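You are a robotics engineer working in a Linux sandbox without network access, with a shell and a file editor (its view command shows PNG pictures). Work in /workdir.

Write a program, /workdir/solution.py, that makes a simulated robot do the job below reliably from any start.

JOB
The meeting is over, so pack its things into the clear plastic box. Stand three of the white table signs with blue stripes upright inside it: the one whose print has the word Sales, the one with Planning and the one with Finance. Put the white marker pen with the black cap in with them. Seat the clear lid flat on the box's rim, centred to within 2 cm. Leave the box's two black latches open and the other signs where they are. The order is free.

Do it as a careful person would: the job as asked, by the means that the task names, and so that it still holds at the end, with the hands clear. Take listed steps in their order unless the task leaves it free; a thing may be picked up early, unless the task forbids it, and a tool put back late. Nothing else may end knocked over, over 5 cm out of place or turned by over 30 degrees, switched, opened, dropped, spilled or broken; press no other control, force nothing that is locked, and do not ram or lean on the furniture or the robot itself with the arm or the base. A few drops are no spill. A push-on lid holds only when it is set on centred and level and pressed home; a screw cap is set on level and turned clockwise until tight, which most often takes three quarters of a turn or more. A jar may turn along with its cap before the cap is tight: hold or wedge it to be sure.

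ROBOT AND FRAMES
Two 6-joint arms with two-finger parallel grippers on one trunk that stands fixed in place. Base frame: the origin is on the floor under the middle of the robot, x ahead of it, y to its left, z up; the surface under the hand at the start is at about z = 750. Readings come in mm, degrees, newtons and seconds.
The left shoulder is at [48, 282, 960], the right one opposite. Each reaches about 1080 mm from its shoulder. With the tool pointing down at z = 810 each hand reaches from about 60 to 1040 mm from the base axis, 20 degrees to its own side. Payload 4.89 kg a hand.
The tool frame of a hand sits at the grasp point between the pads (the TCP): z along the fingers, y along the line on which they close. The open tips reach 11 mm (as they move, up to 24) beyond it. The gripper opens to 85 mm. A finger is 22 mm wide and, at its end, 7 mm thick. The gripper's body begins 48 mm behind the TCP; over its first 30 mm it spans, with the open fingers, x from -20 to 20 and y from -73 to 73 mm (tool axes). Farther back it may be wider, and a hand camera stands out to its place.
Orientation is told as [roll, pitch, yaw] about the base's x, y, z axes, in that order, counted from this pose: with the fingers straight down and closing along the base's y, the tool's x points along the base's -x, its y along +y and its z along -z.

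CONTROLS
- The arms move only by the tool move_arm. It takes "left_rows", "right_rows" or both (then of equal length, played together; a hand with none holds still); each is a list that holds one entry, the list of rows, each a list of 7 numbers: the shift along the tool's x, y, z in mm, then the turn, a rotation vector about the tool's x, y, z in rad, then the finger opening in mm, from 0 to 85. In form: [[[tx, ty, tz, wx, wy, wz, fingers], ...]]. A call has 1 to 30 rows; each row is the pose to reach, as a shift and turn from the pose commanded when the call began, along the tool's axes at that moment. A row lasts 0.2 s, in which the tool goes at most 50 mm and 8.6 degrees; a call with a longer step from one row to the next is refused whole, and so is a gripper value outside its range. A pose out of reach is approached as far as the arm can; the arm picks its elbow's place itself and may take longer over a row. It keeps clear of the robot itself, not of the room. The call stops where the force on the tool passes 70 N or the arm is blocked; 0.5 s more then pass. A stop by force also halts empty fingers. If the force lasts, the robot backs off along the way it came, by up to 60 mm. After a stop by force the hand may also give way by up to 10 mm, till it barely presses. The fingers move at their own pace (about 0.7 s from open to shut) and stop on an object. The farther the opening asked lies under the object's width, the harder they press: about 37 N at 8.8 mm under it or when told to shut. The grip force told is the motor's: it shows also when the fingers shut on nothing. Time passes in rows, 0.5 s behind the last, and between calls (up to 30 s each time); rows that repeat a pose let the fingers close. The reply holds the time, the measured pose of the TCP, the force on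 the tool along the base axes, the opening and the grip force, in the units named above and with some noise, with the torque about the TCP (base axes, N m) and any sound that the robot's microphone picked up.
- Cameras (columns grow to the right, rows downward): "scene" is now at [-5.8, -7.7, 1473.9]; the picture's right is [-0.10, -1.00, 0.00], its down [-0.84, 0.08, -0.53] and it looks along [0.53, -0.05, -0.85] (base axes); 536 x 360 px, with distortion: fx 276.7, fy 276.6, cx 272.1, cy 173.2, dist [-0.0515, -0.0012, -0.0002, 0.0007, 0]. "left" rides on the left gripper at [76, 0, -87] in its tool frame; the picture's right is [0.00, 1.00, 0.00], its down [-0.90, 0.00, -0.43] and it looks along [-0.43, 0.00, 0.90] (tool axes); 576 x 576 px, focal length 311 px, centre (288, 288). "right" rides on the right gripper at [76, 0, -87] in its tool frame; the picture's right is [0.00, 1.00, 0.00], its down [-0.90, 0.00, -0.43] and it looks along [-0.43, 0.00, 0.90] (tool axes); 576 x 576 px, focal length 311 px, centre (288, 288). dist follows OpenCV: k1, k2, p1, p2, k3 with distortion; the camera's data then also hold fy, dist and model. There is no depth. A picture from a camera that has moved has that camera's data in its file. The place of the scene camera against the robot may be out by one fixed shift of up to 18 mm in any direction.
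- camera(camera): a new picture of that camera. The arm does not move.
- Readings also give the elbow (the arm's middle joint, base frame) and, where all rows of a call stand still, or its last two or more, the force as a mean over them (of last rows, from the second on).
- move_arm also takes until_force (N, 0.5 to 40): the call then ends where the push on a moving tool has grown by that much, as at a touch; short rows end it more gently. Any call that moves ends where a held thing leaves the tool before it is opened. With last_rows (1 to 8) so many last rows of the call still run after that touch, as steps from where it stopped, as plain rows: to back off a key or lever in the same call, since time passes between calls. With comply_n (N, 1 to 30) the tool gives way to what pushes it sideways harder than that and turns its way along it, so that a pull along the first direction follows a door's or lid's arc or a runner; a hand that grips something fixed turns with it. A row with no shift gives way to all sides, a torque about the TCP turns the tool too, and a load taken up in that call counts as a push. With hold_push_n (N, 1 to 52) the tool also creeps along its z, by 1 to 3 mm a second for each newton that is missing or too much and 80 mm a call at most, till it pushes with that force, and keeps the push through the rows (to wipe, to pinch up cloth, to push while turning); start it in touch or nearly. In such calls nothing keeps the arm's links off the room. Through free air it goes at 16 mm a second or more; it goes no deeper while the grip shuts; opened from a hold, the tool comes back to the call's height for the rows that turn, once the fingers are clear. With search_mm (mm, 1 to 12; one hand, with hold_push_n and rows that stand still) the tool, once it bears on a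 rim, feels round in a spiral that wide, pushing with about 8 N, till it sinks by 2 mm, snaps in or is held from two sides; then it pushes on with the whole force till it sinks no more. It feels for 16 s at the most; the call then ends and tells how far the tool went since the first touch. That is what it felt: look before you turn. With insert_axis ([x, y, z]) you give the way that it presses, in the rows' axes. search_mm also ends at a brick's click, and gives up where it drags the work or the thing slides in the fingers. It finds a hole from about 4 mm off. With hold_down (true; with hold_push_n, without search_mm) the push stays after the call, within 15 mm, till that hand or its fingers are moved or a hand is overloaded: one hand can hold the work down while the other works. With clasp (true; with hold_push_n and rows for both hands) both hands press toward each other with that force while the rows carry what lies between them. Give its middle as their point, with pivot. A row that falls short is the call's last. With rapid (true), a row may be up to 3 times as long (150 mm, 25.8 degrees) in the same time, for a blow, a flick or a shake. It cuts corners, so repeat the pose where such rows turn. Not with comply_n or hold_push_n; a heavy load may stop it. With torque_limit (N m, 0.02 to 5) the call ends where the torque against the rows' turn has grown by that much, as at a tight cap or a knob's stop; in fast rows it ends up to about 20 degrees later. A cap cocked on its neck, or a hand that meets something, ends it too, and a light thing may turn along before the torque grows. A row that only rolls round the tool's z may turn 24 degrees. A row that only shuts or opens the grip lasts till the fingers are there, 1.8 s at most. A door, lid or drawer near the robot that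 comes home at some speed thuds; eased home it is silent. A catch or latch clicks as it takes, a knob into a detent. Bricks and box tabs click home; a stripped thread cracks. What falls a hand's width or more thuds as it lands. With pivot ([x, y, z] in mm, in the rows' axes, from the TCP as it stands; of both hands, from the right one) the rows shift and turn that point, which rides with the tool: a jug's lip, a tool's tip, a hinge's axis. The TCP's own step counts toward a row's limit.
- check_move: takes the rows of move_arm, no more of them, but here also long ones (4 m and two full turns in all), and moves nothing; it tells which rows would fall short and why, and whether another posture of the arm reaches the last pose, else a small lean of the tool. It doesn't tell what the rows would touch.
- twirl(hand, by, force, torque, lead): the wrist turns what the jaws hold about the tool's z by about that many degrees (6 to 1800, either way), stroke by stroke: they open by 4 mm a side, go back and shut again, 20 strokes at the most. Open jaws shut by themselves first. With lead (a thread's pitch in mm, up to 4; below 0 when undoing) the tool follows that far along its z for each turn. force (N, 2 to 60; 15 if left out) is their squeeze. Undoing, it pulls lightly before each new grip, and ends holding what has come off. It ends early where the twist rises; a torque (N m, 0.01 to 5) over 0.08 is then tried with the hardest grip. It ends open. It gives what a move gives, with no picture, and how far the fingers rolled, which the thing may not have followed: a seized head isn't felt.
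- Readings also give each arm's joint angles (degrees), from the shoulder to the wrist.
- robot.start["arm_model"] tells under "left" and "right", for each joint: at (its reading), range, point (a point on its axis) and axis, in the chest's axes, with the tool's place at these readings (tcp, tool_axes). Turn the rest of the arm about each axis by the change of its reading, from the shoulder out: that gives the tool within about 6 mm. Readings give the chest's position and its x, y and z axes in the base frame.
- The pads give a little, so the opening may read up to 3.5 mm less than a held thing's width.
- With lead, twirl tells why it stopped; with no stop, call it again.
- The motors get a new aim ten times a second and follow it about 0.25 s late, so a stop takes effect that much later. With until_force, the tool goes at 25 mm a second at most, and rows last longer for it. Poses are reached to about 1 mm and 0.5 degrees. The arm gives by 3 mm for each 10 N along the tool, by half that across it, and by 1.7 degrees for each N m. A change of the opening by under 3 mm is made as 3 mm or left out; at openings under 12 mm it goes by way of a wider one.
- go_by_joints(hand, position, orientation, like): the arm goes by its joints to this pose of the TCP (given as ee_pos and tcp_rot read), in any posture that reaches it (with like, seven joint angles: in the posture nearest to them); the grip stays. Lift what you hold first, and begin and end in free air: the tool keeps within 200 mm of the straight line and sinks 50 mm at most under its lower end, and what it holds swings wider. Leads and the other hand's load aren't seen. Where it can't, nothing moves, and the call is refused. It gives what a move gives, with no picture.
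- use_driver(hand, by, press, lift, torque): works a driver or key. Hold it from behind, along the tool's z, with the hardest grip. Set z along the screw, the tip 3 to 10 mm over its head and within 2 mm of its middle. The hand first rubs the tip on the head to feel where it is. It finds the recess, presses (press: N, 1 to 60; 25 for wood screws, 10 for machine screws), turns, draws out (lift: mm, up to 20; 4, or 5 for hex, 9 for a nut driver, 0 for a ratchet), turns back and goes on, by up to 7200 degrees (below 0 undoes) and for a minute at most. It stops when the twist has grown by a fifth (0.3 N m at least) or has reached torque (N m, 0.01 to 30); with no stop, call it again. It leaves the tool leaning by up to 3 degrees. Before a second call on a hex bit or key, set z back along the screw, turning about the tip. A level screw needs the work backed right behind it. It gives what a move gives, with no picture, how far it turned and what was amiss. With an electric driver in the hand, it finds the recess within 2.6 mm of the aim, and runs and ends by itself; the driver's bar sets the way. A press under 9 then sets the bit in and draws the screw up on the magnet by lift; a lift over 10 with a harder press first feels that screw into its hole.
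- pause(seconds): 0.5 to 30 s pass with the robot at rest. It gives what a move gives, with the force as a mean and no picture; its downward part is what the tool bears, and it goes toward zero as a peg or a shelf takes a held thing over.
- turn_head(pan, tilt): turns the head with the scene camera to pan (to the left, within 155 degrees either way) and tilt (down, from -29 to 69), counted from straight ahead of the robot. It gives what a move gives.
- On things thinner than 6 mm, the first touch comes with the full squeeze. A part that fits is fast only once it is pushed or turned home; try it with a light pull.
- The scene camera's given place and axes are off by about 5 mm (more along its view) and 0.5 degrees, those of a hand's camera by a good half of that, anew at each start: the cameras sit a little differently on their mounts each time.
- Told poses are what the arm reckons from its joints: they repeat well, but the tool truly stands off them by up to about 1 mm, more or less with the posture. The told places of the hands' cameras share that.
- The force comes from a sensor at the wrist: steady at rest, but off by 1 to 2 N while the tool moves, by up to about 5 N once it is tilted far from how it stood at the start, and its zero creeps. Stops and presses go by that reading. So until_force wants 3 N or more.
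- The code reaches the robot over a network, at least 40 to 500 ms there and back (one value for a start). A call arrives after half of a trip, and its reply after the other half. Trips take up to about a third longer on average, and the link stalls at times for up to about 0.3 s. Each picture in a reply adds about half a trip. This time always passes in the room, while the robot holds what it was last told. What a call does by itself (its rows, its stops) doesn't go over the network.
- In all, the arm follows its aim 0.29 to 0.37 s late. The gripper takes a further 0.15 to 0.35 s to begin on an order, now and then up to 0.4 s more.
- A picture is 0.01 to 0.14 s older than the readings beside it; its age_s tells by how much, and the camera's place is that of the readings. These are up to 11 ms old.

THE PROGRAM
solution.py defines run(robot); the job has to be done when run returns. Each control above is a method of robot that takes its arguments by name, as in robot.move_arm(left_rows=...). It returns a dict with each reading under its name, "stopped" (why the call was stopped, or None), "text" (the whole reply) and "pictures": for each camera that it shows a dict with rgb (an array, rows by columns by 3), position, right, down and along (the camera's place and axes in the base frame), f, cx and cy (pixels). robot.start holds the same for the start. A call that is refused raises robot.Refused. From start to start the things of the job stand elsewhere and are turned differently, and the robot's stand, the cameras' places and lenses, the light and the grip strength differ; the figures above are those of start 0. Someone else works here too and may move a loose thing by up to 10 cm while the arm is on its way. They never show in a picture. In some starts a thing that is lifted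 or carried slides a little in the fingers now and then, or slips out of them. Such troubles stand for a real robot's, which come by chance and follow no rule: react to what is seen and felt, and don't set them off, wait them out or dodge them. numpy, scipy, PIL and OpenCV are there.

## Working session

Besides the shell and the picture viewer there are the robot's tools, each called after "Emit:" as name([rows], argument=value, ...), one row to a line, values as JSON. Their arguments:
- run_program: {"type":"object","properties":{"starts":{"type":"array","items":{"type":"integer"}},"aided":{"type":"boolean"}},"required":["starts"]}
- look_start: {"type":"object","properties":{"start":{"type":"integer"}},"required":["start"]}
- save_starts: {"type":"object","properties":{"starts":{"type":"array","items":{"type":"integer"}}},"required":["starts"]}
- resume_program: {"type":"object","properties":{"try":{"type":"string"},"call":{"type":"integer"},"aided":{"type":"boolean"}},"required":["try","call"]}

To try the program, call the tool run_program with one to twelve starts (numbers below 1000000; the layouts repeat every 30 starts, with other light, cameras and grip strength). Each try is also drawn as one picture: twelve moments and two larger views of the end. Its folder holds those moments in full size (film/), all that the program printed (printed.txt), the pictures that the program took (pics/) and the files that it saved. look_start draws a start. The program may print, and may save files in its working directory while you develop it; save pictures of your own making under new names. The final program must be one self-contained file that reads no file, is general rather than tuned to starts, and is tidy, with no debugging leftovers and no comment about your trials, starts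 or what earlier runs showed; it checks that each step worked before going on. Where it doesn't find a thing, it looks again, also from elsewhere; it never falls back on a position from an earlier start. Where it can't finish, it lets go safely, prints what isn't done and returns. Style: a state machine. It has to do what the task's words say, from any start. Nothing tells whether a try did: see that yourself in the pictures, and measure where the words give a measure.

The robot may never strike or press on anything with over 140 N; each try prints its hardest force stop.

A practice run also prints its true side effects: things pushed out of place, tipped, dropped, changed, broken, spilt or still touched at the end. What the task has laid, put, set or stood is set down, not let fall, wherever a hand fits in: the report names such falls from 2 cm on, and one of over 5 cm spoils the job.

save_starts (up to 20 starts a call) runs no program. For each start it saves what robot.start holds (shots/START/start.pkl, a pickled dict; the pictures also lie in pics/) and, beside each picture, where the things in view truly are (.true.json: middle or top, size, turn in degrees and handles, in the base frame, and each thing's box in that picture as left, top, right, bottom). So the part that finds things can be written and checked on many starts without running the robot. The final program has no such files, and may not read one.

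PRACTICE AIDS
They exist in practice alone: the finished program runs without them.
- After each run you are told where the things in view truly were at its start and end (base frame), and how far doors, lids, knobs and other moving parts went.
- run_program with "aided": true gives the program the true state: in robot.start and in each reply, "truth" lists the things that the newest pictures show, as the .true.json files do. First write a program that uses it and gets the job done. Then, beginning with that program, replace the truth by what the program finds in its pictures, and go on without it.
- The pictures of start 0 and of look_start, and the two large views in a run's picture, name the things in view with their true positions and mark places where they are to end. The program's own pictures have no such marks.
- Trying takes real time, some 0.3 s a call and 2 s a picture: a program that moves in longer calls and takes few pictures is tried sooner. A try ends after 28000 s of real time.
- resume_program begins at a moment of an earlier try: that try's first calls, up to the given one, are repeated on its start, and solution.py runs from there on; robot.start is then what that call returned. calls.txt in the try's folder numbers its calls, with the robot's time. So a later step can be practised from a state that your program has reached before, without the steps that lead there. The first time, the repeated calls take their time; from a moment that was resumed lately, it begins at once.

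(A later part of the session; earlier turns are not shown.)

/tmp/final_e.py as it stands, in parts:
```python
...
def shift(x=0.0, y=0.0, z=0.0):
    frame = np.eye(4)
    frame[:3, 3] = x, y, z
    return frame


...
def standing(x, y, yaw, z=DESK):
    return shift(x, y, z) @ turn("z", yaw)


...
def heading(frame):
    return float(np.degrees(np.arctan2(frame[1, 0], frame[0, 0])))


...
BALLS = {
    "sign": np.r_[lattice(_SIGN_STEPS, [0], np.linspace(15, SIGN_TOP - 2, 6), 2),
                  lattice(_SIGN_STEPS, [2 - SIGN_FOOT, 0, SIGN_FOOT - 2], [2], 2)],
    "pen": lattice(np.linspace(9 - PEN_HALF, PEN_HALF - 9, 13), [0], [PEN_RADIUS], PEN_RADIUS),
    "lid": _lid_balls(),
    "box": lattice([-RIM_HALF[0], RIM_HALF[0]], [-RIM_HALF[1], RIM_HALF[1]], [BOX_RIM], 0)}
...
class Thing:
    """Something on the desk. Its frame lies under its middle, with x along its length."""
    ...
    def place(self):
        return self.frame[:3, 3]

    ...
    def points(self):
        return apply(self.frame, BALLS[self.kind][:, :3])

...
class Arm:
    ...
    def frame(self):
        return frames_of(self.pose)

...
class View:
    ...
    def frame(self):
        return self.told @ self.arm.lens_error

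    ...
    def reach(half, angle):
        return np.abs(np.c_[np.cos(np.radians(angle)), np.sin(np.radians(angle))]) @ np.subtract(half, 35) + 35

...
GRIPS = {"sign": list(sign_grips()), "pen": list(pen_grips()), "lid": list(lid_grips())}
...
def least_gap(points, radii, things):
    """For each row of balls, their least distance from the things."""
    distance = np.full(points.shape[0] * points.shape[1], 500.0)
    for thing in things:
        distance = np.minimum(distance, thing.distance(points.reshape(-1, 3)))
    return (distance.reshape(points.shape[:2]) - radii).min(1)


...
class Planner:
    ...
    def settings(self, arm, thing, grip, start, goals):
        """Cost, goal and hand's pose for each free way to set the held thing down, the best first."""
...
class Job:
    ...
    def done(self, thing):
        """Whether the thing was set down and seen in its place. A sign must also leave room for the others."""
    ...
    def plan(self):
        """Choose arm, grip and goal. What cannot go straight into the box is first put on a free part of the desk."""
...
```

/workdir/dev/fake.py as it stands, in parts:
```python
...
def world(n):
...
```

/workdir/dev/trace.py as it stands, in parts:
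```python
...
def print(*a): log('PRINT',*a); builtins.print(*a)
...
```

Emit:
run_program(starts=[188,189,190,191,192,193,194,195,196,197,198,199])

```text
start 188: the program ran to its end; ended at 997 s after 447 calls; force stops 0; side effects: none; picture: runs/074_start188/film.png
truly, at the start (base frame, mm): table sign middle [834.0, -198.0, 804.0], turned 102.0 degrees; storage box top [647.0, 196.0, 754.0], turned 113.0 degrees; table sign middle [559.0, -557.0, 804.0], turned 153.0 degrees; table sign middle [361.0, 42.0, 804.0], turned -102.0 degrees; marker pen middle [558.0, 480.0, 759.0], turned -90.0 degrees; clear box lid middle [530.0, -260.0, 758.0], turned 8.0 degrees; rim of the clear storage box top [647.0, 196.0, 881.0], turned 113.0 degrees; right latch of the clear box middle [565.0, 387.0, 860.0], turned to 158.0 degrees (shut 0.0, open 158.0); clear storage box middle [647.0, 196.0, 822.0], turned 113.0 degrees; left latch of the clear box middle [729.0, 4.0, 860.0], turned to 158.0 degrees (shut 0.0, open 158.0); earbud case lid middle [845.0, -512.0, 937.0], turned to -0.0 degrees (shut 0.0, open 100.0)
truly, at the end (base frame, mm): table sign middle [538.0, -579.0, 804.0], turned -180.0 degrees; table sign middle [634.0, 229.0, 808.0], turned 113.0 degrees; table sign middle [576.0, 203.0, 808.0], turned -67.0 degrees; marker pen middle [681.0, 93.0, 763.0], turned -67.0 degrees; clear box lid middle [529.0, -260.0, 758.0], turned 8.0 degrees; rim of the clear storage box top [647.0, 196.0, 881.0], turned 113.0 degrees; right latch of the clear box middle [565.0, 387.0, 860.0], turned to 158.0 degrees (shut 0.0, open 158.0)
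truly, parts that move: right latch of the clear box turns from 0 (shut) to 158 (open) degrees: 158 at the start, 158 to 158 on the way, 158 at the end; left latch of the clear box turns from 0 (shut) to 158 (open) degrees: 158 at the start, 158 to 158 on the way, 158 at the end; earbud case lid turns from 0 (shut) to 100 (open) degrees: -0 at the start, -0 to -0 on the way, -0 at the end; canister flap turns from 0 (shut) to 130 (open) degrees: -0 at the start, -0 to -0 on the way, -0 at the end; right cable flap turns from 0 (shut) to 100 (open) degrees: -0 at the start, -0 to -0 on the way, -0 at the end; drawer key turns from 0 (shut) to 90 (open) degrees: 90 at the start, 90 to 90 on the way, 90 at the end; right pedestal top drawer slides from 0 (shut) to 360 (open) mm: 0 at the start, 0 to 0 on the way, 0 at the end; right pedestal middle drawer slides from 0 (shut) to 360 (open) mm: 0 at the start, 0 to 0 on the way, 0 at the end
Setback in TAKE: the Sales slipped out of the fingers
Setback in TAKE: the Sales slipped out of the fingers
Setback in SET_DOWN: the Sales slipped out of the fingers
Setback in TAKE: the Sales slipped out of the fingers
Setback in TAKE: the Sales slipped out of the fingers
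Not done: the Sales sign is not standing in the box; the lid is not seated on the box.

start 189: the program ran to its end; ended at 443 s after 206 calls; force stops 0; side effects: none; picture: runs/074_start189/film.png
truly, at the start (base frame, mm): table sign middle [761.0, -330.0, 804.0], turned -67.0 degrees; storage box top [608.0, 160.0, 754.0], turned 107.0 degrees; table sign middle [497.0, -627.0, 804.0], turned 130.0 degrees; table sign middle [279.0, -11.0, 804.0], turned -99.0 degrees; marker pen middle [508.0, 430.0, 759.0], turned -90.0 degrees; clear box lid middle [418.0, -314.0, 758.0], turned 8.0 degrees; rim of the clear storage box top [608.0, 160.0, 881.0], turned 107.0 degrees; left latch of the clear box middle [670.0, -39.0, 860.0], turned to 158.0 degrees (shut 0.0, open 158.0); right latch of the clear box middle [546.0, 358.0, 860.0], turned to 158.0 degrees (shut 0.0, open 158.0); clear storage box middle [608.0, 160.0, 822.0], turned 107.0 degrees
truly, at the end (base frame, mm): table sign middle [611.0, 127.0, 808.0], turned -73.0 degrees; storage box top [599.0, 160.0, 754.0], turned 107.0 degrees; table sign middle [672.0, 146.0, 808.0], turned 107.0 degrees; table sign middle [550.0, 108.0, 808.0], turned -73.0 degrees; marker pen middle [558.0, 261.0, 764.0], turned 107.0 degrees; clear box lid middle [601.0, 160.0, 889.0], turned 107.0 degrees; rim of the clear storage box top [599.0, 160.0, 881.0], turned 107.0 degrees; right latch of the clear box middle [538.0, 358.0, 860.0], turned to 158.0 degrees (shut 0.0, open 158.0); table sign middle [650.0, 600.0, 804.0], turned -76.0 degrees; earbud case lid middle [795.0, -562.0, 937.0], turned to -0.0 degrees (shut 0.0, open 100.0)
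truly, parts that move: left latch of the clear box turns from 0 (shut) to 158 (open) degrees: 158 at the start, 158 to 158 on the way, 158 at the end; right latch of the clear box turns from 0 (shut) to 158 (open) degrees: 158 at the start, 158 to 158 on the way, 158 at the end; earbud case lid turns from 0 (shut) to 100 (open) degrees: -0 at the start, -0 to -0 on the way, -0 at the end; canister flap turns from 0 (shut) to 130 (open) degrees: -0 at the start, -0 to -0 on the way, -0 at the end; right cable flap turns from 0 (shut) to 100 (open) degrees: -0 at the start, -0 to -0 on the way, -0 at the end; drawer key turns from 0 (shut) to 90 (open) degrees: 90 at the start, 90 to 90 on the way, 90 at the end; right pedestal top drawer slides from 0 (shut) to 360 (open) mm: 0 at the start, 0 to 0 on the way, 0 at the end
All is packed and the lid is seated.

start 190: the program ran to its end; ended at 526 s after 251 calls; force stops 0; side effects: none; picture: runs/074_start190/film.png
truly, at the start (base frame, mm): table sign middle [784.0, 6.0, 804.0], turned 99.0 degrees; storage box top [569.0, 221.0, 754.0], turned -89.0 degrees; table sign middle [519.0, -482.0, 804.0], turned 66.0 degrees; table sign middle [289.0, 141.0, 804.0], turned -87.0 degrees; marker pen middle [508.0, 530.0, 759.0], turned -90.0 degrees; clear box lid middle [429.0, -179.0, 758.0], turned 8.0 degrees; rim of the clear storage box top [569.0, 221.0, 881.0], turned -89.0 degrees; left latch of the clear box middle [567.0, 429.0, 860.0], turned to 158.0 degrees (shut 0.0, open 158.0); right latch of the clear box middle [571.0, 13.0, 860.0], turned to 158.0 degrees (shut 0.0, open 158.0); clear storage box middle [569.0, 221.0, 822.0], turned -89.0 degrees; black marker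 pen cap middle [561.0, 530.0, 760.0], turned -90.0 degrees; power bank middle [846.0, -391.0, 917.0], turned -133.0 degrees; earbud case lid middle [795.0, -462.0, 937.0], turned to -0.0 degrees (shut 0.0, open 100.0)
truly, at the end (base frame, mm): table sign middle [562.0, 256.0, 808.0], turned 90.0 degrees; storage box top [562.0, 220.0, 754.0], turned -90.0 degrees; table sign middle [498.0, 255.0, 808.0], turned 90.0 degrees; table sign middle [626.0, 256.0, 808.0], turned -90.0 degrees; marker pen middle [553.0, 115.0, 764.0], turned -90.0 degrees; clear box lid middle [563.0, 221.0, 889.0], turned 90.0 degrees; rim of the clear storage box top [562.0, 220.0, 881.0], turned -90.0 degrees; left latch of the clear box middle [560.0, 428.0, 860.0], turned to 158.0 degrees (shut 0.0, open 158.0)
truly, parts that move: left latch of the clear box turns from 0 (shut) to 158 (open) degrees: 158 at the start, 158 to 158 on the way, 158 at the end; right latch of the clear box turns from 0 (shut) to 158 (open) degrees: 158 at the start, 158 to 158 on the way, 158 at the end; earbud case lid turns from 0 (shut) to 100 (open) degrees: -0 at the start, -0 to -0 on the way, -0 at the end; canister flap turns from 0 (shut) to 130 (open) degrees: -0 at the start, -0 to -0 on the way, -0 at the end; right cable flap turns from 0 (shut) to 100 (open) degrees: -0 at the start, -0 to -0 on the way, -0 at the end; right pedestal top drawer slides from 0 (shut) to 360 (open) mm: 0 at the start, 0 to 0 on the way, 0 at the end; drawer key turns from 0 (shut) to 90 (open) degrees: 90 at the start, 90 to 90 on the way, 90 at the end
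Setback in CARRY: the lid slipped out of the fingers
All is packed and the lid is seated.

start 191: the program ran to its end; ended at 575 s after 259 calls; force stops 0; side effects: none; picture: runs/074_start191/film.png
truly, at the start (base frame, mm): table sign middle [746.0, -240.0, 804.0], turned -72.0 degrees; storage box top [519.0, 221.0, 754.0], turned -89.0 degrees; table sign middle [355.0, -584.0, 804.0], turned -65.0 degrees; table sign middle [293.0, 280.0, 804.0], turned 80.0 degrees; marker pen middle [458.0, 530.0, 759.0], turned -90.0 degrees; clear box lid middle [430.0, -210.0, 758.0], turned 8.0 degrees; rim of the clear storage box top [519.0, 221.0, 881.0], turned -89.0 degrees; right latch of the clear box middle [521.0, 13.0, 860.0], turned to 158.0 degrees (shut 0.0, open 158.0); left latch of the clear box middle [517.0, 430.0, 860.0], turned to 158.0 degrees (shut 0.0, open 158.0); clear storage box middle [519.0, 221.0, 822.0], turned -89.0 degrees
truly, at the end (base frame, mm): table sign middle [513.0, 254.0, 808.0], turned 90.0 degrees; storage box top [512.0, 221.0, 754.0], turned -90.0 degrees; table sign middle [449.0, 250.0, 808.0], turned -90.0 degrees; table sign middle [576.0, 256.0, 808.0], turned 90.0 degrees; marker pen middle [505.0, 96.0, 764.0], turned 91.0 degrees; clear box lid middle [513.0, 223.0, 889.0], turned -90.0 degrees; rim of the clear storage box top [512.0, 221.0, 881.0], turned -90.0 degrees; left latch of the clear box middle [510.0, 430.0, 860.0], turned to 158.0 degrees (shut 0.0, open 158.0); earbud case lid middle [746.0, -461.0, 937.0], turned to -0.0 degrees (shut 0.0, open 100.0); earbud case middle [746.0, -461.0, 916.0], turned -70.0 degrees; table sign middle [600.0, 700.0, 804.0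], turned -76.0 degrees
truly, parts that move: right latch of the clear box turns from 0 (shut) to 158 (open) degrees: 158 at the start, 158 to 158 on the way, 158 at the end; left latch of the clear box turns from 0 (shut) to 158 (open) degrees: 158 at the start, 158 to 158 on the way, 158 at the end; earbud case lid turns from 0 (shut) to 100 (open) degrees: -0 at the start, -0 to -0 on the way, -0 at the end; canister flap turns from 0 (shut) to 130 (open) degrees: -0 at the start, -0 to -0 on the way, -0 at the end; right cable flap turns from 0 (shut) to 100 (open) degrees: -0 at the start, -0 to -0 on the way, -0 at the end; right pedestal top drawer slides from 0 (shut) to 360 (open) mm: 0 at the start, 0 to 0 on the way, 0 at the end
Setback in CARRY: the pen slipped out of the fingers
All is packed and the lid is seated.

start 192: the program ran to its end; ended at 430 s after 214 calls; force stops 0; side effects: none; picture: runs/074_start192/film.png
truly, at the start (base frame, mm): table sign middle [837.0, -146.0, 804.0], turned 102.0 degrees; storage box top [619.0, 121.0, 754.0], turned -89.0 degrees; table sign middle [692.0, -636.0, 804.0], turned 60.0 degrees; table sign middle [375.0, 53.0, 804.0], turned -113.0 degrees; marker pen middle [558.0, 430.0, 759.0], turned -90.0 degrees; clear box lid middle [467.0, -337.0, 758.0], turned 8.0 degrees; rim of the clear storage box top [619.0, 121.0, 881.0], turned -89.0 degrees; clear storage box middle [619.0, 121.0, 822.0], turned -89.0 degrees; right latch of the clear box middle [621.0, -87.0, 860.0], turned to 158.0 degrees (shut 0.0, open 158.0); left latch of the clear box middle [617.0, 329.0, 860.0], turned to 158.0 degrees (shut 0.0, open 158.0)
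truly, at the end (base frame, mm): table sign middle [612.0, 157.0, 808.0], turned 90.0 degrees; storage box top [610.0, 122.0, 754.0], turned -90.0 degrees; table sign middle [546.0, 157.0, 808.0], turned 90.0 degrees; table sign middle [675.0, 158.0, 808.0], turned -90.0 degrees; marker pen middle [601.0, 12.0, 764.0], turned -90.0 degrees; clear box lid middle [611.0, 123.0, 889.0], turned 90.0 degrees; rim of the clear storage box top [610.0, 122.0, 881.0], turned -90.0 degrees; left latch of the clear box middle [610.0, 331.0, 860.0], turned to 158.0 degrees (shut 0.0, open 158.0)
truly, parts that move: right latch of the clear box turns from 0 (shut) to 158 (open) degrees: 158 at the start, 158 to 158 on the way, 158 at the end; left latch of the clear box turns from 0 (shut) to 158 (open) degrees: 158 at the start, 158 to 158 on the way, 158 at the end; earbud case lid turns from 0 (shut) to 100 (open) degrees: -0 at the start, -0 to -0 on the way, -0 at the end; canister flap turns from 0 (shut) to 130 (open) degrees: -0 at the start, -0 to -0 on the way, -0 at the end; right cable flap turns from 0 (shut) to 100 (open) degrees: -0 at the start, -0 to -0 on the way, -0 at the end; right pedestal top drawer slides from 0 (shut) to 360 (open) mm: 0 at the start, 0 to 0 on the way, 0 at the end
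All is packed and the lid is seated.

start 193: the program ran to its end; ended at 482 s after 217 calls; force stops 0; side effects: none; picture: runs/074_start193/film.png
truly, at the start (base frame, mm): table sign middle [761.0, -330.0, 804.0], turned -67.0 degrees; storage box top [569.0, 121.0, 754.0], turned -89.0 degrees; table sign middle [464.0, -573.0, 804.0], turned -162.0 degrees; table sign middle [326.0, 187.0, 804.0], turned -107.0 degrees; marker pen middle [508.0, 430.0, 759.0], turned -90.0 degrees; clear box lid middle [429.0, -303.0, 758.0], turned 8.0 degrees; rim of the clear storage box top [569.0, 121.0, 881.0], turned -89.0 degrees; left latch of the clear box middle [567.0, 329.0, 860.0], turned to 158.0 degrees (shut 0.0, open 158.0); clear storage box middle [569.0, 121.0, 822.0], turned -89.0 degrees; right latch of the clear box middle [571.0, -87.0, 860.0], turned to 158.0 degrees (shut 0.0, open 158.0); black marker pen cap middle [561.0, 430.0, 760.0], turned -90.0 degrees
truly, at the end (base frame, mm): table sign middle [561.0, 158.0, 808.0], turned -90.0 degrees; storage box top [561.0, 124.0, 754.0], turned -90.0 degrees; table sign middle [624.0, 159.0, 808.0], turned -90.0 degrees; table sign middle [497.0, 159.0, 808.0], turned -90.0 degrees; marker pen middle [551.0, 17.0, 764.0], turned -90.0 degrees; clear box lid middle [563.0, 124.0, 889.0], turned 90.0 degrees; rim of the clear storage box top [561.0, 124.0, 881.0], turned -90.0 degrees; left latch of the clear box middle [560.0, 332.0, 860.0], turned to 158.0 degrees (shut 0.0, open 158.0); table sign middle [650.0, 600.0, 804.0], turned -76.0 degrees; earbud case lid middle [795.0, -562.0, 937.0], turned to -0.0 degrees (shut 0.0, open 100.0)
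truly, parts that move: left latch of the clear box turns from 0 (shut) to 158 (open) degrees: 158 at the start, 158 to 158 on the way, 158 at the end; right latch of the clear box turns from 0 (shut) to 158 (open) degrees: 158 at the start, 158 to 158 on the way, 158 at the end; earbud case lid turns from 0 (shut) to 100 (open) degrees: -0 at the start, -0 to -0 on the way, -0 at the end; canister flap turns from 0 (shut) to 130 (open) degrees: -0 at the start, -0 to -0 on the way, -0 at the end; right cable flap turns from 0 (shut) to 100 (open) degrees: -0 at the start, -0 to -0 on the way, -0 at the end; right pedestal top drawer slides from 0 (shut) to 360 (open) mm: 0 at the start, 0 to 0 on the way, 0 at the end; drawer key turns from 0 (shut) to 90 (open) degrees: 90 at the start, 90 to 90 on the way, 90 at the end
All is packed and the lid is seated.

start 194: the program ran to its end; ended at 434 s after 216 calls; force stops 0; side effects: none; picture: runs/074_start194/film.png
truly, at the start (base frame, mm): table sign middle [752.0, -350.0, 804.0], turned 99.0 degrees; storage box top [569.0, 122.0, 754.0], turned -89.0 degrees; table sign middle [441.0, -711.0, 804.0], turned 27.0 degrees; table sign middle [309.0, 146.0, 804.0], turned 62.0 degrees; marker pen middle [508.0, 430.0, 759.0], turned -90.0 degrees; clear box lid middle [410.0, -387.0, 758.0], turned 8.0 degrees; rim of the clear storage box top [569.0, 122.0, 881.0], turned -89.0 degrees; right latch of the clear box middle [571.0, -87.0, 860.0], turned to 158.0 degrees (shut 0.0, open 158.0); clear storage box middle [569.0, 122.0, 822.0], turned -89.0 degrees; left latch of the clear box middle [567.0, 330.0, 860.0], turned to 158.0 degrees (shut 0.0, open 158.0)
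truly, at the end (base frame, mm): table sign middle [564.0, 155.0, 808.0], turned 90.0 degrees; storage box top [563.0, 121.0, 754.0], turned -90.0 degrees; table sign middle [628.0, 155.0, 808.0], turned 90.0 degrees; table sign middle [499.0, 158.0, 808.0], turned 90.0 degrees; marker pen middle [554.0, 27.0, 764.0], turned -90.0 degrees; clear box lid middle [564.0, 121.0, 889.0], turned 90.0 degrees; rim of the clear storage box top [563.0, 121.0, 881.0], turned -90.0 degrees; left latch of the clear box middle [562.0, 329.0, 860.0], turned to 158.0 degrees (shut 0.0, open 158.0); table sign middle [650.0, 600.0, 804.0], turned -76.0 degrees; earbud case lid middle [796.0, -561.0, 937.0], turned to -0.0 degrees (shut 0.0, open 100.0)
truly, parts that move: right latch of the clear box turns from 0 (shut) to 158 (open) degrees: 158 at the start, 158 to 158 on the way, 158 at the end; left latch of the clear box turns from 0 (shut) to 158 (open) degrees: 158 at the start, 158 to 158 on the way, 158 at the end; earbud case lid turns from 0 (shut) to 100 (open) degrees: -0 at the start, -0 to -0 on the way, -0 at the end; canister flap turns from 0 (shut) to 130 (open) degrees: -0 at the start, -0 to -0 on the way, -0 at the end; right cable flap turns from 0 (shut) to 100 (open) degrees: -0 at the start, -0 to -0 on the way, -0 at the end; drawer key turns from 0 (shut) to 90 (open) degrees: 90 at the start, 90 to 90 on the way, 90 at the end; right pedestal top drawer slides from 0 (shut) to 360 (open) mm: 0 at the start, 0 to 0 on the way, 0 at the end
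All is packed and the lid is seated.

start 195: the program ran to its end; ended at 473 s after 218 calls; force stops 0; side effects: none; picture: runs/074_start195/film.png
truly, at the start (base frame, mm): table sign middle [761.0, -280.0, 804.0], turned -67.0 degrees; storage box top [562.0, 183.0, 754.0], turned -96.0 degrees; table sign middle [629.0, -634.0, 804.0], turned -171.0 degrees; table sign middle [314.0, 101.0, 804.0], turned -89.0 degrees; marker pen middle [508.0, 480.0, 759.0], turned -90.0 degrees; clear box lid middle [466.0, -230.0, 758.0], turned 8.0 degrees; rim of the clear storage box top [562.0, 183.0, 881.0], turned -96.0 degrees; left latch of the clear box middle [582.0, 390.0, 860.0], turned to 158.0 degrees (shut 0.0, open 158.0); clear storage box middle [562.0, 183.0, 822.0], turned -96.0 degrees; black marker pen cap middle [561.0, 480.0, 760.0], turned -90.0 degrees; right latch of the clear box middle [542.0, -24.0, 860.0], turned to 158.0 degrees (shut 0.0, open 158.0); table sign middle [650.0, 650.0, 804.0], turned -76.0 degrees
truly, at the end (base frame, mm): table sign middle [559.0, 219.0, 808.0], turned -96.0 degrees; storage box top [555.0, 183.0, 754.0], turned -96.0 degrees; table sign middle [623.0, 213.0, 808.0], turned -96.0 degrees; table sign middle [495.0, 225.0, 808.0], turned -96.0 degrees; marker pen middle [534.0, 73.0, 764.0], turned 84.0 degrees; clear box lid middle [556.0, 184.0, 889.0], turned -96.0 degrees; rim of the clear storage box top [555.0, 183.0, 881.0], turned -96.0 degrees; left latch of the clear box middle [577.0, 390.0, 860.0], turned to 158.0 degrees (shut 0.0, open 158.0); table sign middle [650.0, 650.0, 804.0], turned -76.0 degrees
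truly, parts that move: left latch of the clear box turns from 0 (shut) to 158 (open) degrees: 158 at the start, 158 to 158 on the way, 158 at the end; right latch of the clear box turns from 0 (shut) to 158 (open) degrees: 158 at the start, 158 to 158 on the way, 158 at the end; earbud case lid turns from 0 (shut) to 100 (open) degrees: -0 at the start, -0 to -0 on the way, -0 at the end; canister flap turns from 0 (shut) to 130 (open) degrees: -0 at the start, -0 to -0 on the way, -0 at the end; right cable flap turns from 0 (shut) to 100 (open) degrees: -0 at the start, -0 to -0 on the way, -0 at the end; right pedestal top drawer slides from 0 (shut) to 360 (open) mm: 0 at the start, 0 to 0 on the way, 0 at the end; drawer key turns from 0 (shut) to 90 (open) degrees: 90 at the start, 90 to 90 on the way, 90 at the end
All is packed and the lid is seated.

start 196: the program ran to its end; ended at 416 s after 217 calls; force stops 0; side effects: none; picture: runs/074_start196/film.png
truly, at the start (base frame, mm): table sign middle [713.0, -364.0, 804.0], turned 86.0 degrees; storage box top [614.0, 192.0, 754.0], turned -96.0 degrees; table sign middle [429.0, -608.0, 804.0], turned 134.0 degrees; table sign middle [351.0, 100.0, 804.0], turned -94.0 degrees; marker pen middle [508.0, 480.0, 759.0], turned -90.0 degrees; clear box lid middle [410.0, -267.0, 758.0], turned 8.0 degrees; rim of the clear storage box top [614.0, 192.0, 881.0], turned -96.0 degrees; left latch of the clear box middle [637.0, 399.0, 860.0], turned to 158.0 degrees (shut 0.0, open 158.0); clear storage box middle [614.0, 192.0, 822.0], turned -96.0 degrees; right latch of the clear box middle [591.0, -15.0, 860.0], turned to 158.0 degrees (shut 0.0, open 158.0); earbud case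 lid middle [795.0, -512.0, 937.0], turned to -0.0 degrees (shut 0.0, open 100.0); black marker pen cap middle [561.0, 480.0, 760.0], turned -90.0 degrees; power bank middle [846.0, -441.0, 917.0], turned -133.0 degrees; earbud case middle [795.0, -512.0, 916.0], turned -70.0 degrees; canister flap middle [906.0, -491.0, 1032.0], turned to -0.0 degrees (shut 0.0, open 130.0); yellow canister lid middle [905.0, -492.0, 1020.0], turned -123.0 degrees
truly, at the end (base frame, mm): table sign middle [610.0, 227.0, 808.0], turned 83.0 degrees; storage box top [606.0, 192.0, 754.0], turned -97.0 degrees; table sign middle [673.0, 216.0, 808.0], turned -97.0 degrees; table sign middle [550.0, 234.0, 808.0], turned -97.0 degrees; marker pen middle [588.0, 100.0, 764.0], turned -96.0 degrees; clear box lid middle [608.0, 192.0, 889.0], turned 83.0 degrees; rim of the clear storage box top [606.0, 192.0, 881.0], turned -97.0 degrees; left latch of the clear box middle [631.0, 398.0, 860.0], turned to 158.0 degrees (shut 0.0, open 158.0); table sign middle [650.0, 650.0, 804.0], turned -76.0 degrees
truly, parts that move: left latch of the clear box turns from 0 (shut) to 158 (open) degrees: 158 at the start, 158 to 158 on the way, 158 at the end; right latch of the clear box turns from 0 (shut) to 158 (open) degrees: 158 at the start, 158 to 158 on the way, 158 at the end; earbud case lid turns from 0 (shut) to 100 (open) degrees: -0 at the start, -0 to -0 on the way, -0 at the end; canister flap turns from 0 (shut) to 130 (open) degrees: -0 at the start, -0 to -0 on the way, -0 at the end; drawer key turns from 0 (shut) to 90 (open) degrees: 90 at the start, 90 to 90 on the way, 90 at the end; right cable flap turns from 0 (shut) to 100 (open) degrees: -0 at the start, -0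 to -0 on the way, -0 at the end; right pedestal top drawer slides from 0 (shut) to 360 (open) mm: 0 at the start, 0 to 0 on the way, 0 at the end
All is packed and the lid is seated.

start 197: the program ran to its end; ended at 432 s after 217 calls; force stops 0; side effects: none; picture: runs/074_start197/film.png
truly, at the start (base frame, mm): table sign middle [761.0, -230.0, 804.0], turned -67.0 degrees; storage box top [569.0, 221.0, 754.0], turned -89.0 degrees; table sign middle [466.0, -586.0, 804.0], turned 112.0 degrees; table sign middle [362.0, 171.0, 804.0], turned 82.0 degrees; marker pen middle [508.0, 530.0, 759.0], turned -90.0 degrees; clear box lid middle [426.0, -252.0, 758.0], turned 8.0 degrees; rim of the clear storage box top [569.0, 221.0, 881.0], turned -89.0 degrees; left latch of the clear box middle [567.0, 430.0, 860.0], turned to 158.0 degrees (shut 0.0, open 158.0); clear storage box middle [569.0, 221.0, 822.0], turned -89.0 degrees; right latch of the clear box middle [571.0, 13.0, 860.0], turned to 158.0 degrees (shut 0.0, open 158.0); black marker pen cap middle [561.0, 530.0, 760.0], turned -90.0 degrees
truly, at the end (base frame, mm): table sign middle [562.0, 190.0, 808.0], turned -90.0 degrees; storage box top [562.0, 224.0, 754.0], turned -90.0 degrees; table sign middle [498.0, 189.0, 808.0], turned 90.0 degrees; table sign middle [626.0, 190.0, 808.0], turned 90.0 degrees; marker pen middle [551.0, 340.0, 764.0], turned -90.0 degrees; clear box lid middle [563.0, 225.0, 889.0], turned 90.0 degrees; rim of the clear storage box top [562.0, 224.0, 881.0], turned -90.0 degrees; left latch of the clear box middle [560.0, 432.0, 860.0], turned to 158.0 degrees (shut 0.0, open 158.0)
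truly, parts that move: left latch of the clear box turns from 0 (shut) to 158 (open) degrees: 158 at the start, 158 to 158 on the way, 158 at the end; right latch of the clear box turns from 0 (shut) to 158 (open) degrees: 158 at the start, 158 to 158 on the way, 158 at the end; earbud case lid turns from 0 (shut) to 100 (open) degrees: -0 at the start, -0 to -0 on the way, -0 at the end; canister flap turns from 0 (shut) to 130 (open) degrees: -0 at the start, -0 to -0 on the way, -0 at the end; right cable flap turns from 0 (shut) to 100 (open) degrees: -0 at the start, -0 to -0 on the way, -0 at the end; drawer key turns from 0 (shut) to 90 (open) degrees: 90 at the start, 90 to 90 on the way, 90 at the end; right pedestal top drawer slides from 0 (shut) to 360 (open) mm: 0 at the start, 0 to 0 on the way, 0 at the end
All is packed and the lid is seated.

start 198: the program ran to its end; ended at 491 s after 215 calls; force stops 0; side effects: none; picture: runs/074_start198/film.png
truly, at the start (base frame, mm): table sign middle [833.0, -122.0, 804.0], turned 104.0 degrees; storage box top [619.0, 121.0, 754.0], turned -89.0 degrees; table sign middle [355.0, -654.0, 804.0], turned 88.0 degrees; table sign middle [364.0, 234.0, 804.0], turned 95.0 degrees; marker pen middle [558.0, 430.0, 759.0], turned -90.0 degrees; clear box lid middle [508.0, -287.0, 758.0], turned 8.0 degrees; rim of the clear storage box top [619.0, 121.0, 881.0], turned -89.0 degrees; left latch of the clear box middle [617.0, 329.0, 860.0], turned to 158.0 degrees (shut 0.0, open 158.0); right latch of the clear box middle [621.0, -87.0, 860.0], turned to 158.0 degrees (shut 0.0, open 158.0); clear storage box middle [619.0, 121.0, 822.0], turned -89.0 degrees; black marker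 pen cap middle [611.0, 430.0, 760.0], turned -90.0 degrees
truly, at the end (base frame, mm): table sign middle [608.0, 153.0, 808.0], turned 91.0 degrees; storage box top [611.0, 119.0, 754.0], turned -89.0 degrees; table sign middle [673.0, 156.0, 808.0], turned 91.0 degrees; table sign middle [547.0, 153.0, 808.0], turned 91.0 degrees; marker pen middle [601.0, 4.0, 764.0], turned -89.0 degrees; clear box lid middle [612.0, 119.0, 889.0], turned -89.0 degrees; rim of the clear storage box top [611.0, 119.0, 881.0], turned -89.0 degrees; left latch of the clear box middle [609.0, 327.0, 860.0], turned to 158.0 degrees (shut 0.0, open 158.0)
truly, parts that move: left latch of the clear box turns from 0 (shut) to 158 (open) degrees: 158 at the start, 158 to 158 on the way, 158 at the end; right latch of the clear box turns from 0 (shut) to 158 (open) degrees: 158 at the start, 158 to 158 on the way, 158 at the end; earbud case lid turns from 0 (shut) to 100 (open) degrees: -0 at the start, -0 to -0 on the way, -0 at the end; canister flap turns from 0 (shut) to 130 (open) degrees: -0 at the start, -0 to -0 on the way, -0 at the end; right cable flap turns from 0 (shut) to 100 (open) degrees: -0 at the start, -0 to -0 on the way, -0 at the end; drawer key turns from 0 (shut) to 90 (open) degrees: 90 at the start, 90 to 90 on the way, 90 at the end; right pedestal top drawer slides from 0 (shut) to 360 (open) mm: 0 at the start, 0 to 0 on the way, 0 at the end
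All is packed and the lid is seated.

start 199: the program ran to its end; ended at 434 s after 219 calls; force stops 0; side effects: none; picture: runs/074_start199/film.png
truly, at the start (base frame, mm): table sign middle [711.0, -330.0, 804.0], turned -67.0 degrees; storage box top [477.0, 105.0, 754.0], turned 87.0 degrees; table sign middle [568.0, -666.0, 804.0], turned -91.0 degrees; table sign middle [250.0, 33.0, 804.0], turned -101.0 degrees; marker pen middle [458.0, 430.0, 759.0], turned -90.0 degrees; clear box lid middle [430.0, -310.0, 758.0], turned 8.0 degrees; rim of the clear storage box top [477.0, 105.0, 881.0], turned 87.0 degrees; clear storage box middle [477.0, 105.0, 822.0], turned 87.0 degrees; left latch of the clear box middle [468.0, -103.0, 860.0], turned to 158.0 degrees (shut 0.0, open 158.0); right latch of the clear box middle [486.0, 313.0, 860.0], turned to 158.0 degrees (shut 0.0, open 158.0)
truly, at the end (base frame, mm): table sign middle [488.0, 140.0, 808.0], turned -93.0 degrees; storage box top [486.0, 105.0, 754.0], turned 88.0 degrees; table sign middle [425.0, 143.0, 808.0], turned -93.0 degrees; table sign middle [552.0, 137.0, 808.0], turned -93.0 degrees; marker pen middle [472.0, -6.0, 764.0], turned -92.0 degrees; clear box lid middle [484.0, 105.0, 889.0], turned 88.0 degrees; rim of the clear storage box top [486.0, 105.0, 881.0], turned 88.0 degrees; right latch of the clear box middle [495.0, 313.0, 860.0], turned to 158.0 degrees (shut 0.0, open 158.0); earbud case lid middle [745.0, -562.0, 937.0], turned to -0.0 degrees (shut 0.0, open 100.0); table sign middle [600.0, 600.0, 804.0], turned -76.0 degrees; earbud case middle [745.0, -562.0, 916.0], turned -70.0 degrees
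truly, parts that move: left latch of the clear box turns from 0 (shut) to 158 (open) degrees: 158 at the start, 158 to 158 on the way, 158 at the end; right latch of the clear box turns from 0 (shut) to 158 (open) degrees: 158 at the start, 158 to 158 on the way, 158 at the end; earbud case lid turns from 0 (shut) to 100 (open) degrees: -0 at the start, -0 to -0 on the way, -0 at the end; canister flap turns from 0 (shut) to 130 (open) degrees: -0 at the start, -0 to -0 on the way, -0 at the end; right cable flap turns from 0 (shut) to 100 (open) degrees: -0 at the start, -0 to -0 on the way, -0 at the end; right pedestal top drawer slides from 0 (shut) to 360 (open) mm: 0 at the start, 0 to 0 on the way, 0 at the end
All is packed and the lid is seated.
```

View /workdir/runs/074_start188/film.png

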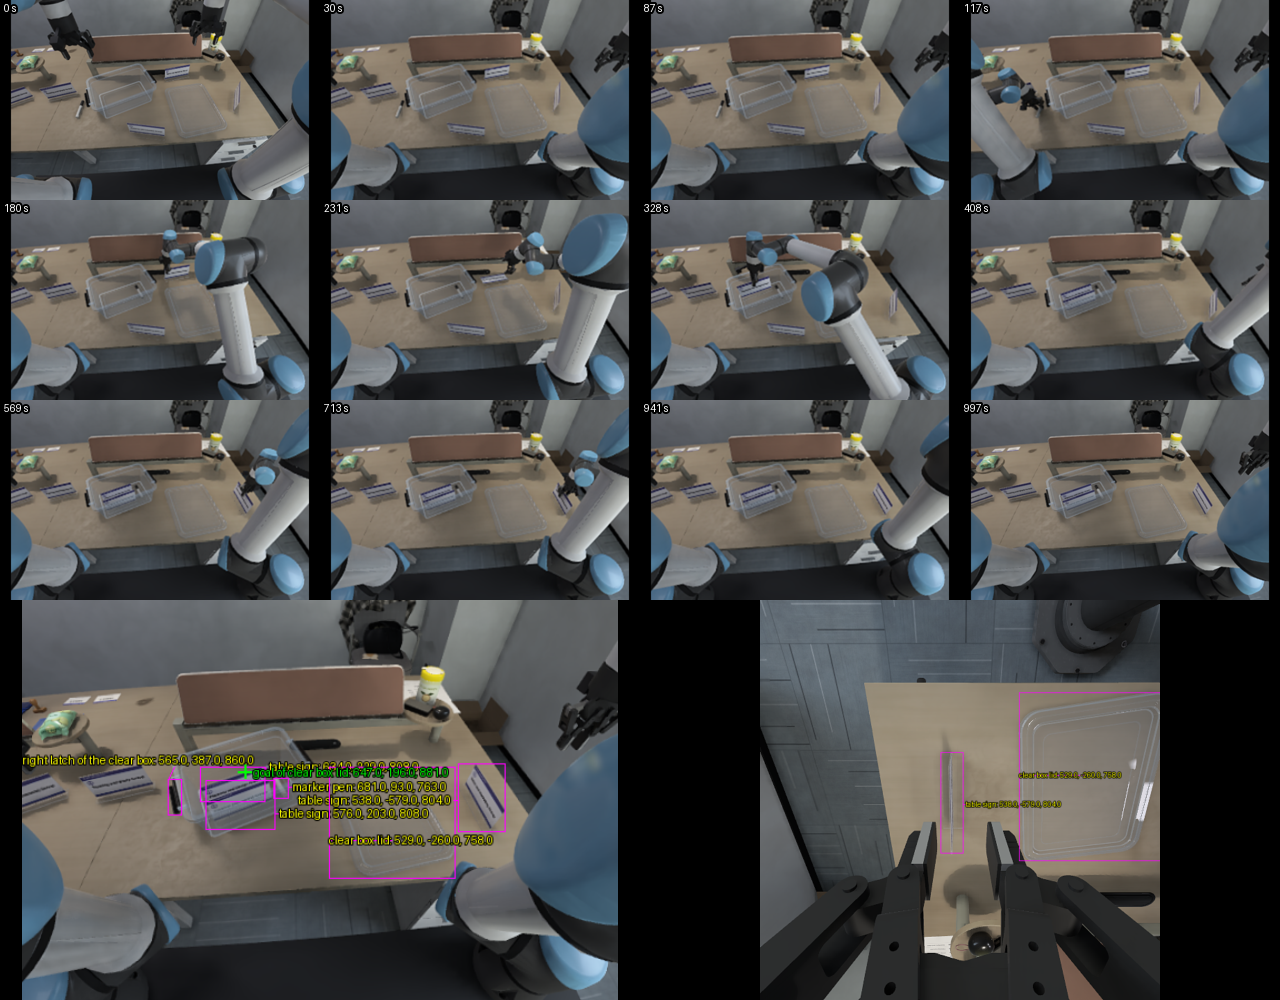

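```bash
cd /workdir && awk '$1>=84' runs/074_start188/calls.txt | awk '{c=substr($4,1,1); if($4=="camera")c="P"; if($4=="pause") c=" ["$1" pause t"$2"] "; if($4=="check_move") c="."; printf "%s", c; if($1%50==0) printf "<%s t%s>", $1,$2}'; echo; ls runs/074_start188/pics/*.png | wc -l; cat dev/replay.py | head -40; cat dev/resume.py | head -40
```

```text
.mP.m.mPm.mmm [97 pause t187.6] .m.<100 t189.7>mP.mP.mP.mP.mP.mP.mP.mmPm.mmm.m.mmmmmmm.mP.mP.mPm.<150 t299.1>mmm.mm.Pmmmmm.mP.mP.m.mP.mPm.mmm.m.Pmmmmm.mP.m.mP.<200 t409.1>m.mP.mP.m.mP.mmPm.mmm.m.mmmmm.mP.mPm.mmm.m.mmmmm.m<250 t530.6>P.mPm.mmm.m.mmmmm.mP.mPm.mmm.m.mmmmm.mP.mPm.mmm [298 pause t653.9] .m<300 t655.1>.mP.mP.mP.mP.mP.mP.mPm.mmm.m.m [331 pause t724.5] .m.mP.mP.mP.mP.mP.m<350 t761.9>P.mPm.mmm [360 pause t791.1] .m.mP.mP.mP.mP.mP.mP.mPm.mmm.m.mmmmm.mP.<400 t884.6>mmPm.mmm [409 pause t909.2] .m.mP.mP.mP.mP.mP.mP.mPm.mmm.m.mmmmm.m
86
from fake import *
NAMES={'sign':'table sign','pen':'marker pen','lid':'clear box lid','box':'clear storage box'}
def miss(th,truth):
    c=[t for t in truth if t['name']==NAMES.get(th.kind)]
    if not c: return None,None
    m=th.middle if th.kind!='pen' else apply(th.frame,[-9,0,9.5])
    t=min(c,key=lambda t:np.linalg.norm(t['centre']-m)); yaw=t['yaw']+(90 if th.kind=='pen' else 0)
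    e=m-t['centre']+[0,0,{'box':2}.get(th.kind,0)]
    return float(np.linalg.norm(e)+abs(np.radians(wrap(heading(th.frame)-yaw,180)))*EXTENTS[th.kind]*.5),t
def job_of(rec):
    j=Job(FR(0)); j.things[:]=[Thing(k,f,n,lost=l) for k,f,n,l in rec['things']]; j.box,j.lid,j.pen,j.screen=j.things[:4]
    return j,j.things[rec['index']]
def records(pats,name='sights'):
    for pat in pats:
        for d in sorted(glob.glob('/workdir/runs/%s/%s.pkl'%(pat,name))):
            r=d.split('/')[-2]; A=arms_of(r)
            for rec in pickle.load(open(d,'rb')): rec['run']=r; rec['arms']=A; yield rec


# ======== practice only: go on from a resumed moment at which all is packed and only the lid is left
def run(robot):
    spy=Spy(robot); now=dict(robot.start)
    spy.start=pickle.load(open('/workdir/shots/139/start.pkl','rb'))
    spy.start['truth']=[]
    job=Job(spy); job.link.last.update({k:v for k,v in now.items() if k!='pictures'})
    for a in job.arms: a.aim=a.pose
    Job.packed=lambda s:True
    Job.undone=lambda s:[] if s.done(s.lid) else ['lid']
    _choose=Job.choose
    def choose(s):
        s.pen.searches=9; s.pen.tries=99
        for t in s.signs:
            if not t.name: t.name='other sign'
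        if not s.screen.lost and not s.box.lost and not s.lid.lost: s.surveys=99
        return _choose(s)
    Job.choose=choose
    _feel=Arm.feel
    def feel(s,goal,*a,**k):
        r=_feel(s,goal,*a,**k); log('      feel',r,'left',(s.aim[:3]-goal[:3]).round(1).tolist()); return r
    Arm.feel=feel
    _pic=Arm.picture
    def pic(s):
        p=_pic(s)
        if s.load is not None: log('      HELD',[(t['centre'],t['tilt']) for t in spy.truth if t['name']=='clear box lid'],'model',fr(s.frame@inverse(job.transfer.grip.hold)),'w',s.width)
        return p
    Arm.picture=pic
    globals()['MAX_SETBACKS']=3
    job.lid.tries=1
    try: job.run()
    except Exception: log(traceback.format_exc()); builtins.print('CRASH',traceback.format_exc()[-600:])
    pickle.dump({a.name:(a.mount,a.lens_steps,a.lens_error) for a in job.arms},open('lens.pkl','wb'))
    pickle.dump(SIGHTS,open('sights.pkl','wb'))
```

```bash
cd /workdir && cat /tmp/h1.py; cat dev/fake.py; cat py
```

```text
from fake import *
import multiprocessing as mp, sys
def outline(t):
    if t.kind=='box':
        e=round_rectangle(194,149,35,15)[0]
        return apply(t.frame,np.r_[np.c_[e,np.full(len(e),133.)],np.c_[e*[.82,.76],np.full(len(e),5.)],np.c_[e*[.9,.88],np.full(len(e),100.)],[(s*222,y,108) for s in(-1,1) for y in(-62,0,62)]])
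    return t.points()
def free(j,t,gap):
    P=outline(t)
    for o in j.things:
        if o is t or o.kind=='stand': continue
        rad=0 if t.kind=='box' else BALLS[t.kind][:,3]
        if (o.distance(P)-rad).min()<(gap if o.kind!='screen' else -1): return False
        if t.kind=='box' and o.kind in('sign','pen','lid'):
            l=apply(inverse(t.frame),o.points())
            if (np.abs(l[:,:2])<FLOOR_HALF).all(1).any(): return False
    return j.planner.inside_desk(P).min()>-5
def trial(a):
    n,seed,mode=a
    rng=np.random.default_rng(seed*100+n); j=world(n); note=''
    if mode!='none':
        c={'box':[j.box],'lid':[j.lid],'sign':j.wanted_signs,'pen':[j.pen]}[mode]; t=c[rng.integers(len(c))]; F=t.frame.copy()
        for k in range(60):
            d=rng.uniform(30,100); b=rng.uniform(0,2*np.pi)
            t.frame=shift(d*np.cos(b),d*np.sin(b))@F@turn('z',rng.uniform(-20,20))
            if free(j,t,6): break
        else: t.frame=F
        note='%s %s'%(t.name,fr(t.frame))
    for t in j.things:
        if t.kind in('box','lid','sign','pen','screen'):
            t.frame=shift(*rng.normal(0,1.5,2))@t.frame@turn('z',rng.normal(0,.3))
    j.things[5].frame=j.screen.frame@shift(*SHELF_PLACE)
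    seq=[]
    for step in range(40):
        todo=[j.lid] if j.packed() else [t for t in j.contents if not j.done(t)]
        todo=[t for t in todo if t.tries<MAX_TRIES]
        if not j.undone() or not todo: break
        j.subject=t=min(todo,key=j.rank)
        if j.plan() is State.APPROACH:
            p=j.transfer; t.frame=p.goal; t.placed=True
            seq.append(t.name[:3]+('' if j.into_box else '>desk')+('(snug)' if p.opening<p.grip.opening else ''))
        else: seq.append(t.name[:3]+'-none')
    return n,seed,mode,note,seq,j.undone()
if __name__=='__main__':
    seeds=range(int(sys.argv[2])); jobs=[(n,s,m) for m in sys.argv[1].split(',') for n in range(30) for s in seeds]
    bad=0
    with mp.Pool(os.cpu_count()) as pool:
        for r in pool.imap(trial,jobs):
            if len(r[4])!=5 or r[5]: print(r[:4],' '.join(r[4]),'FAIL' if r[5] else '',flush=True)
            bad+=bool(r[5])
    print('failed',bad,'of',len(jobs))
from pics import *
import time
class FR:
    class Refused(Exception): pass
    def __init__(s,n): s.start=pickle.load(open(f'/workdir/shots/{n%30}/start.pkl','rb'))
def truths(n):
    out=[]
    for f in glob.glob(f'/workdir/shots/{n%30}/**/*.true.json',recursive=True):
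        d=json.load(open(f)); d=d if isinstance(d,list) else d.get('things',d)
        for t in d:
            if not any(o['name']==t['name'] and np.linalg.norm(np.array(o['centre'])-t['centre'])<20 for o in out if 'centre' in o and 'centre' in t): out.append(t)
    return out
def world(n):
    j=Job(FR(n)); T=truths(n)
    by=lambda name:[t for t in T if t['name']==name]
    b=by('clear storage box')[0]; j.update(j.box,standing(*b['centre'][:2],b['yaw']))
    l=by('clear box lid')[0]; j.update(j.lid,standing(*l['centre'][:2],l['yaw']))
    p=by('marker pen')[0]; dx,dy=p['centre'][0]-558,p['centre'][1]-530
    j.update(j.pen,standing(567+dx,530+dy,0)); j.update(j.screen,standing(889+dx,72+dy,90))
    j.things.append(Thing('shelf',j.screen.frame@shift(*SHELF_PLACE)))
    S=sorted(by('table sign'),key=lambda t:-t['centre'][0])
    S=[s for s in S if s['centre'][1]<550]
    fin=max(S,key=lambda t:t['centre'][1]+(-1000 if t is S[0] else 0))
    for s in S: j.things.append(Thing('sign',standing(*s['centre'][:2],s['yaw']),'Sales' if s is S[0] else 'Finance' if s is fin else 'Planning'))
    j.things.append(Thing('sign',standing(700+dx,700+dy,-76),'other sign'))
    for a in j.arms: a.aim=a.park.copy()
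    j.by={t.name:t for t in j.things}
    return j
#!/bin/bash
PYTHONPATH=/workdir/dev:$PYTHONPATH exec python "$@"
```

```bash
cd /workdir && cat > /tmp/k1.py <<'EOF'
from fake import *
j=world(8)
print([ (t.name,t.place.round().tolist(),round(heading(t.frame))) for t in j.things])
a,b,c=j.by['Sales'],j.by['Finance'],j.by['Planning']
fl=lambda x,y,h: standing(x,y,h,754)
a.frame=fl(634,229,113); b.frame=fl(576,203,-67); j.pen.frame=fl(681+4,93-9,23)
for t in (a,b,j.pen): t.placed=True
print([j.done(t) for t in j.contents])
P=j.planner
for g in [(0,j.box.frame@shift(al,s*64,4)) for s in (-1,) for al in (-45,-35,-20,0,20,35,45)]:
    t=Thing('sign',g[1]); B=BALLS['sign']
    print(g[1][:2,3].round(), 'gap box %.1f pen %.1f screen %.1f'%tuple(least_gap(t.points()[None],B[:,3],[o])[0] for o in (j.box,j.pen,j.screen)),end=' ')
    for arm in j.arms:
        n=[gr for gr in GRIPS['sign'] if not gr.by_foot and abs(gr.reach[2,1])<1e-6 and P.settings(arm,c,gr,arm.park,[g])]
        print(arm.name,len(n),sorted({(round(gr.hold[0,3]),round(np.degrees(np.arcsin(gr.hold[0,2])))) for gr in n})[:8],end=' ')
    print()
for F in (standing(559,-557,153),standing(538,-579,0)):
    c.frame=F; j.subject=c; t0=time.time(); j.plan(); p=j.transfer
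    print(j.into_box,p.arm.name,p.grasp.round(),p.goal[:3,3].round(),time.time()-t0)
EOF
OMP_NUM_THREADS=1 ./py /tmp/k1.py
```

```text
[('box', [647.0, 196.0, 750.0], 113), ('lid', [530.0, -260.0, 750.0], 8), ('pen', [567.0, 480.0, 750.0], 0), ('screen', [889.0, 22.0, 750.0], 90), ('', [0.0, 0.0, 750.0], 0), ('', [905.0, -485.0, 750.0], 90), ('Sales', [834.0, -198.0, 750.0], 102), ('Planning', [559.0, -557.0, 750.0], 153), ('Finance', [361.0, 42.0, 750.0], -102), ('other sign', [700.0, 650.0, 750.0], -76)]
[True, True, False, True]
[723. 180.] gap box 10.1 pen -4.0 screen 115.2 left 0 [] right 0 [] 
[720. 189.] gap box 20.1 pen -4.0 screen 119.1 left 0 [] right 0 [] 
[714. 203.] gap box 21.1 pen -4.0 screen 125.0 left 0 [] right 0 [] 
[706. 221.] gap box 21.1 pen 7.4 screen 132.8 left 50 [(-90, -15), (-90, 0), (-90, 15), (-80, -15), (-80, 0), (-80, 15), (-60, -15), (-60, 0)] right 0 [] 
[698. 239.] gap box 21.1 pen 27.4 screen 140.6 left 52 [(-90, -15), (-90, 0), (-90, 15), (-80, -15), (-80, 0), (-80, 15), (-60, -15), (-60, 0)] right 0 [] 
[692. 253.] gap box 20.1 pen 42.4 screen 146.5 left 54 [(-90, -15), (-90, 0), (-90, 15), (-80, -15), (-80, 0), (-80, 15), (-60, -15), (-60, 0)] right 0 [] 
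[688. 262.] gap box 10.1 pen 52.4 screen 150.4 left 54 [(-90, -15), (-90, 0), (-90, 15), (-80, -15), (-80, 0), (-80, 15), (-60, -15), (-60, 0)] right 0 [] 
False right [ 559. -557.  842.    0.   -0.  -27.] [ 589. -578.  750.] 7.7401227951049805
False right [ 538. -579.  842.    0.   -0.    0.] [ 539. -578.  750.] 7.787725448608398
```

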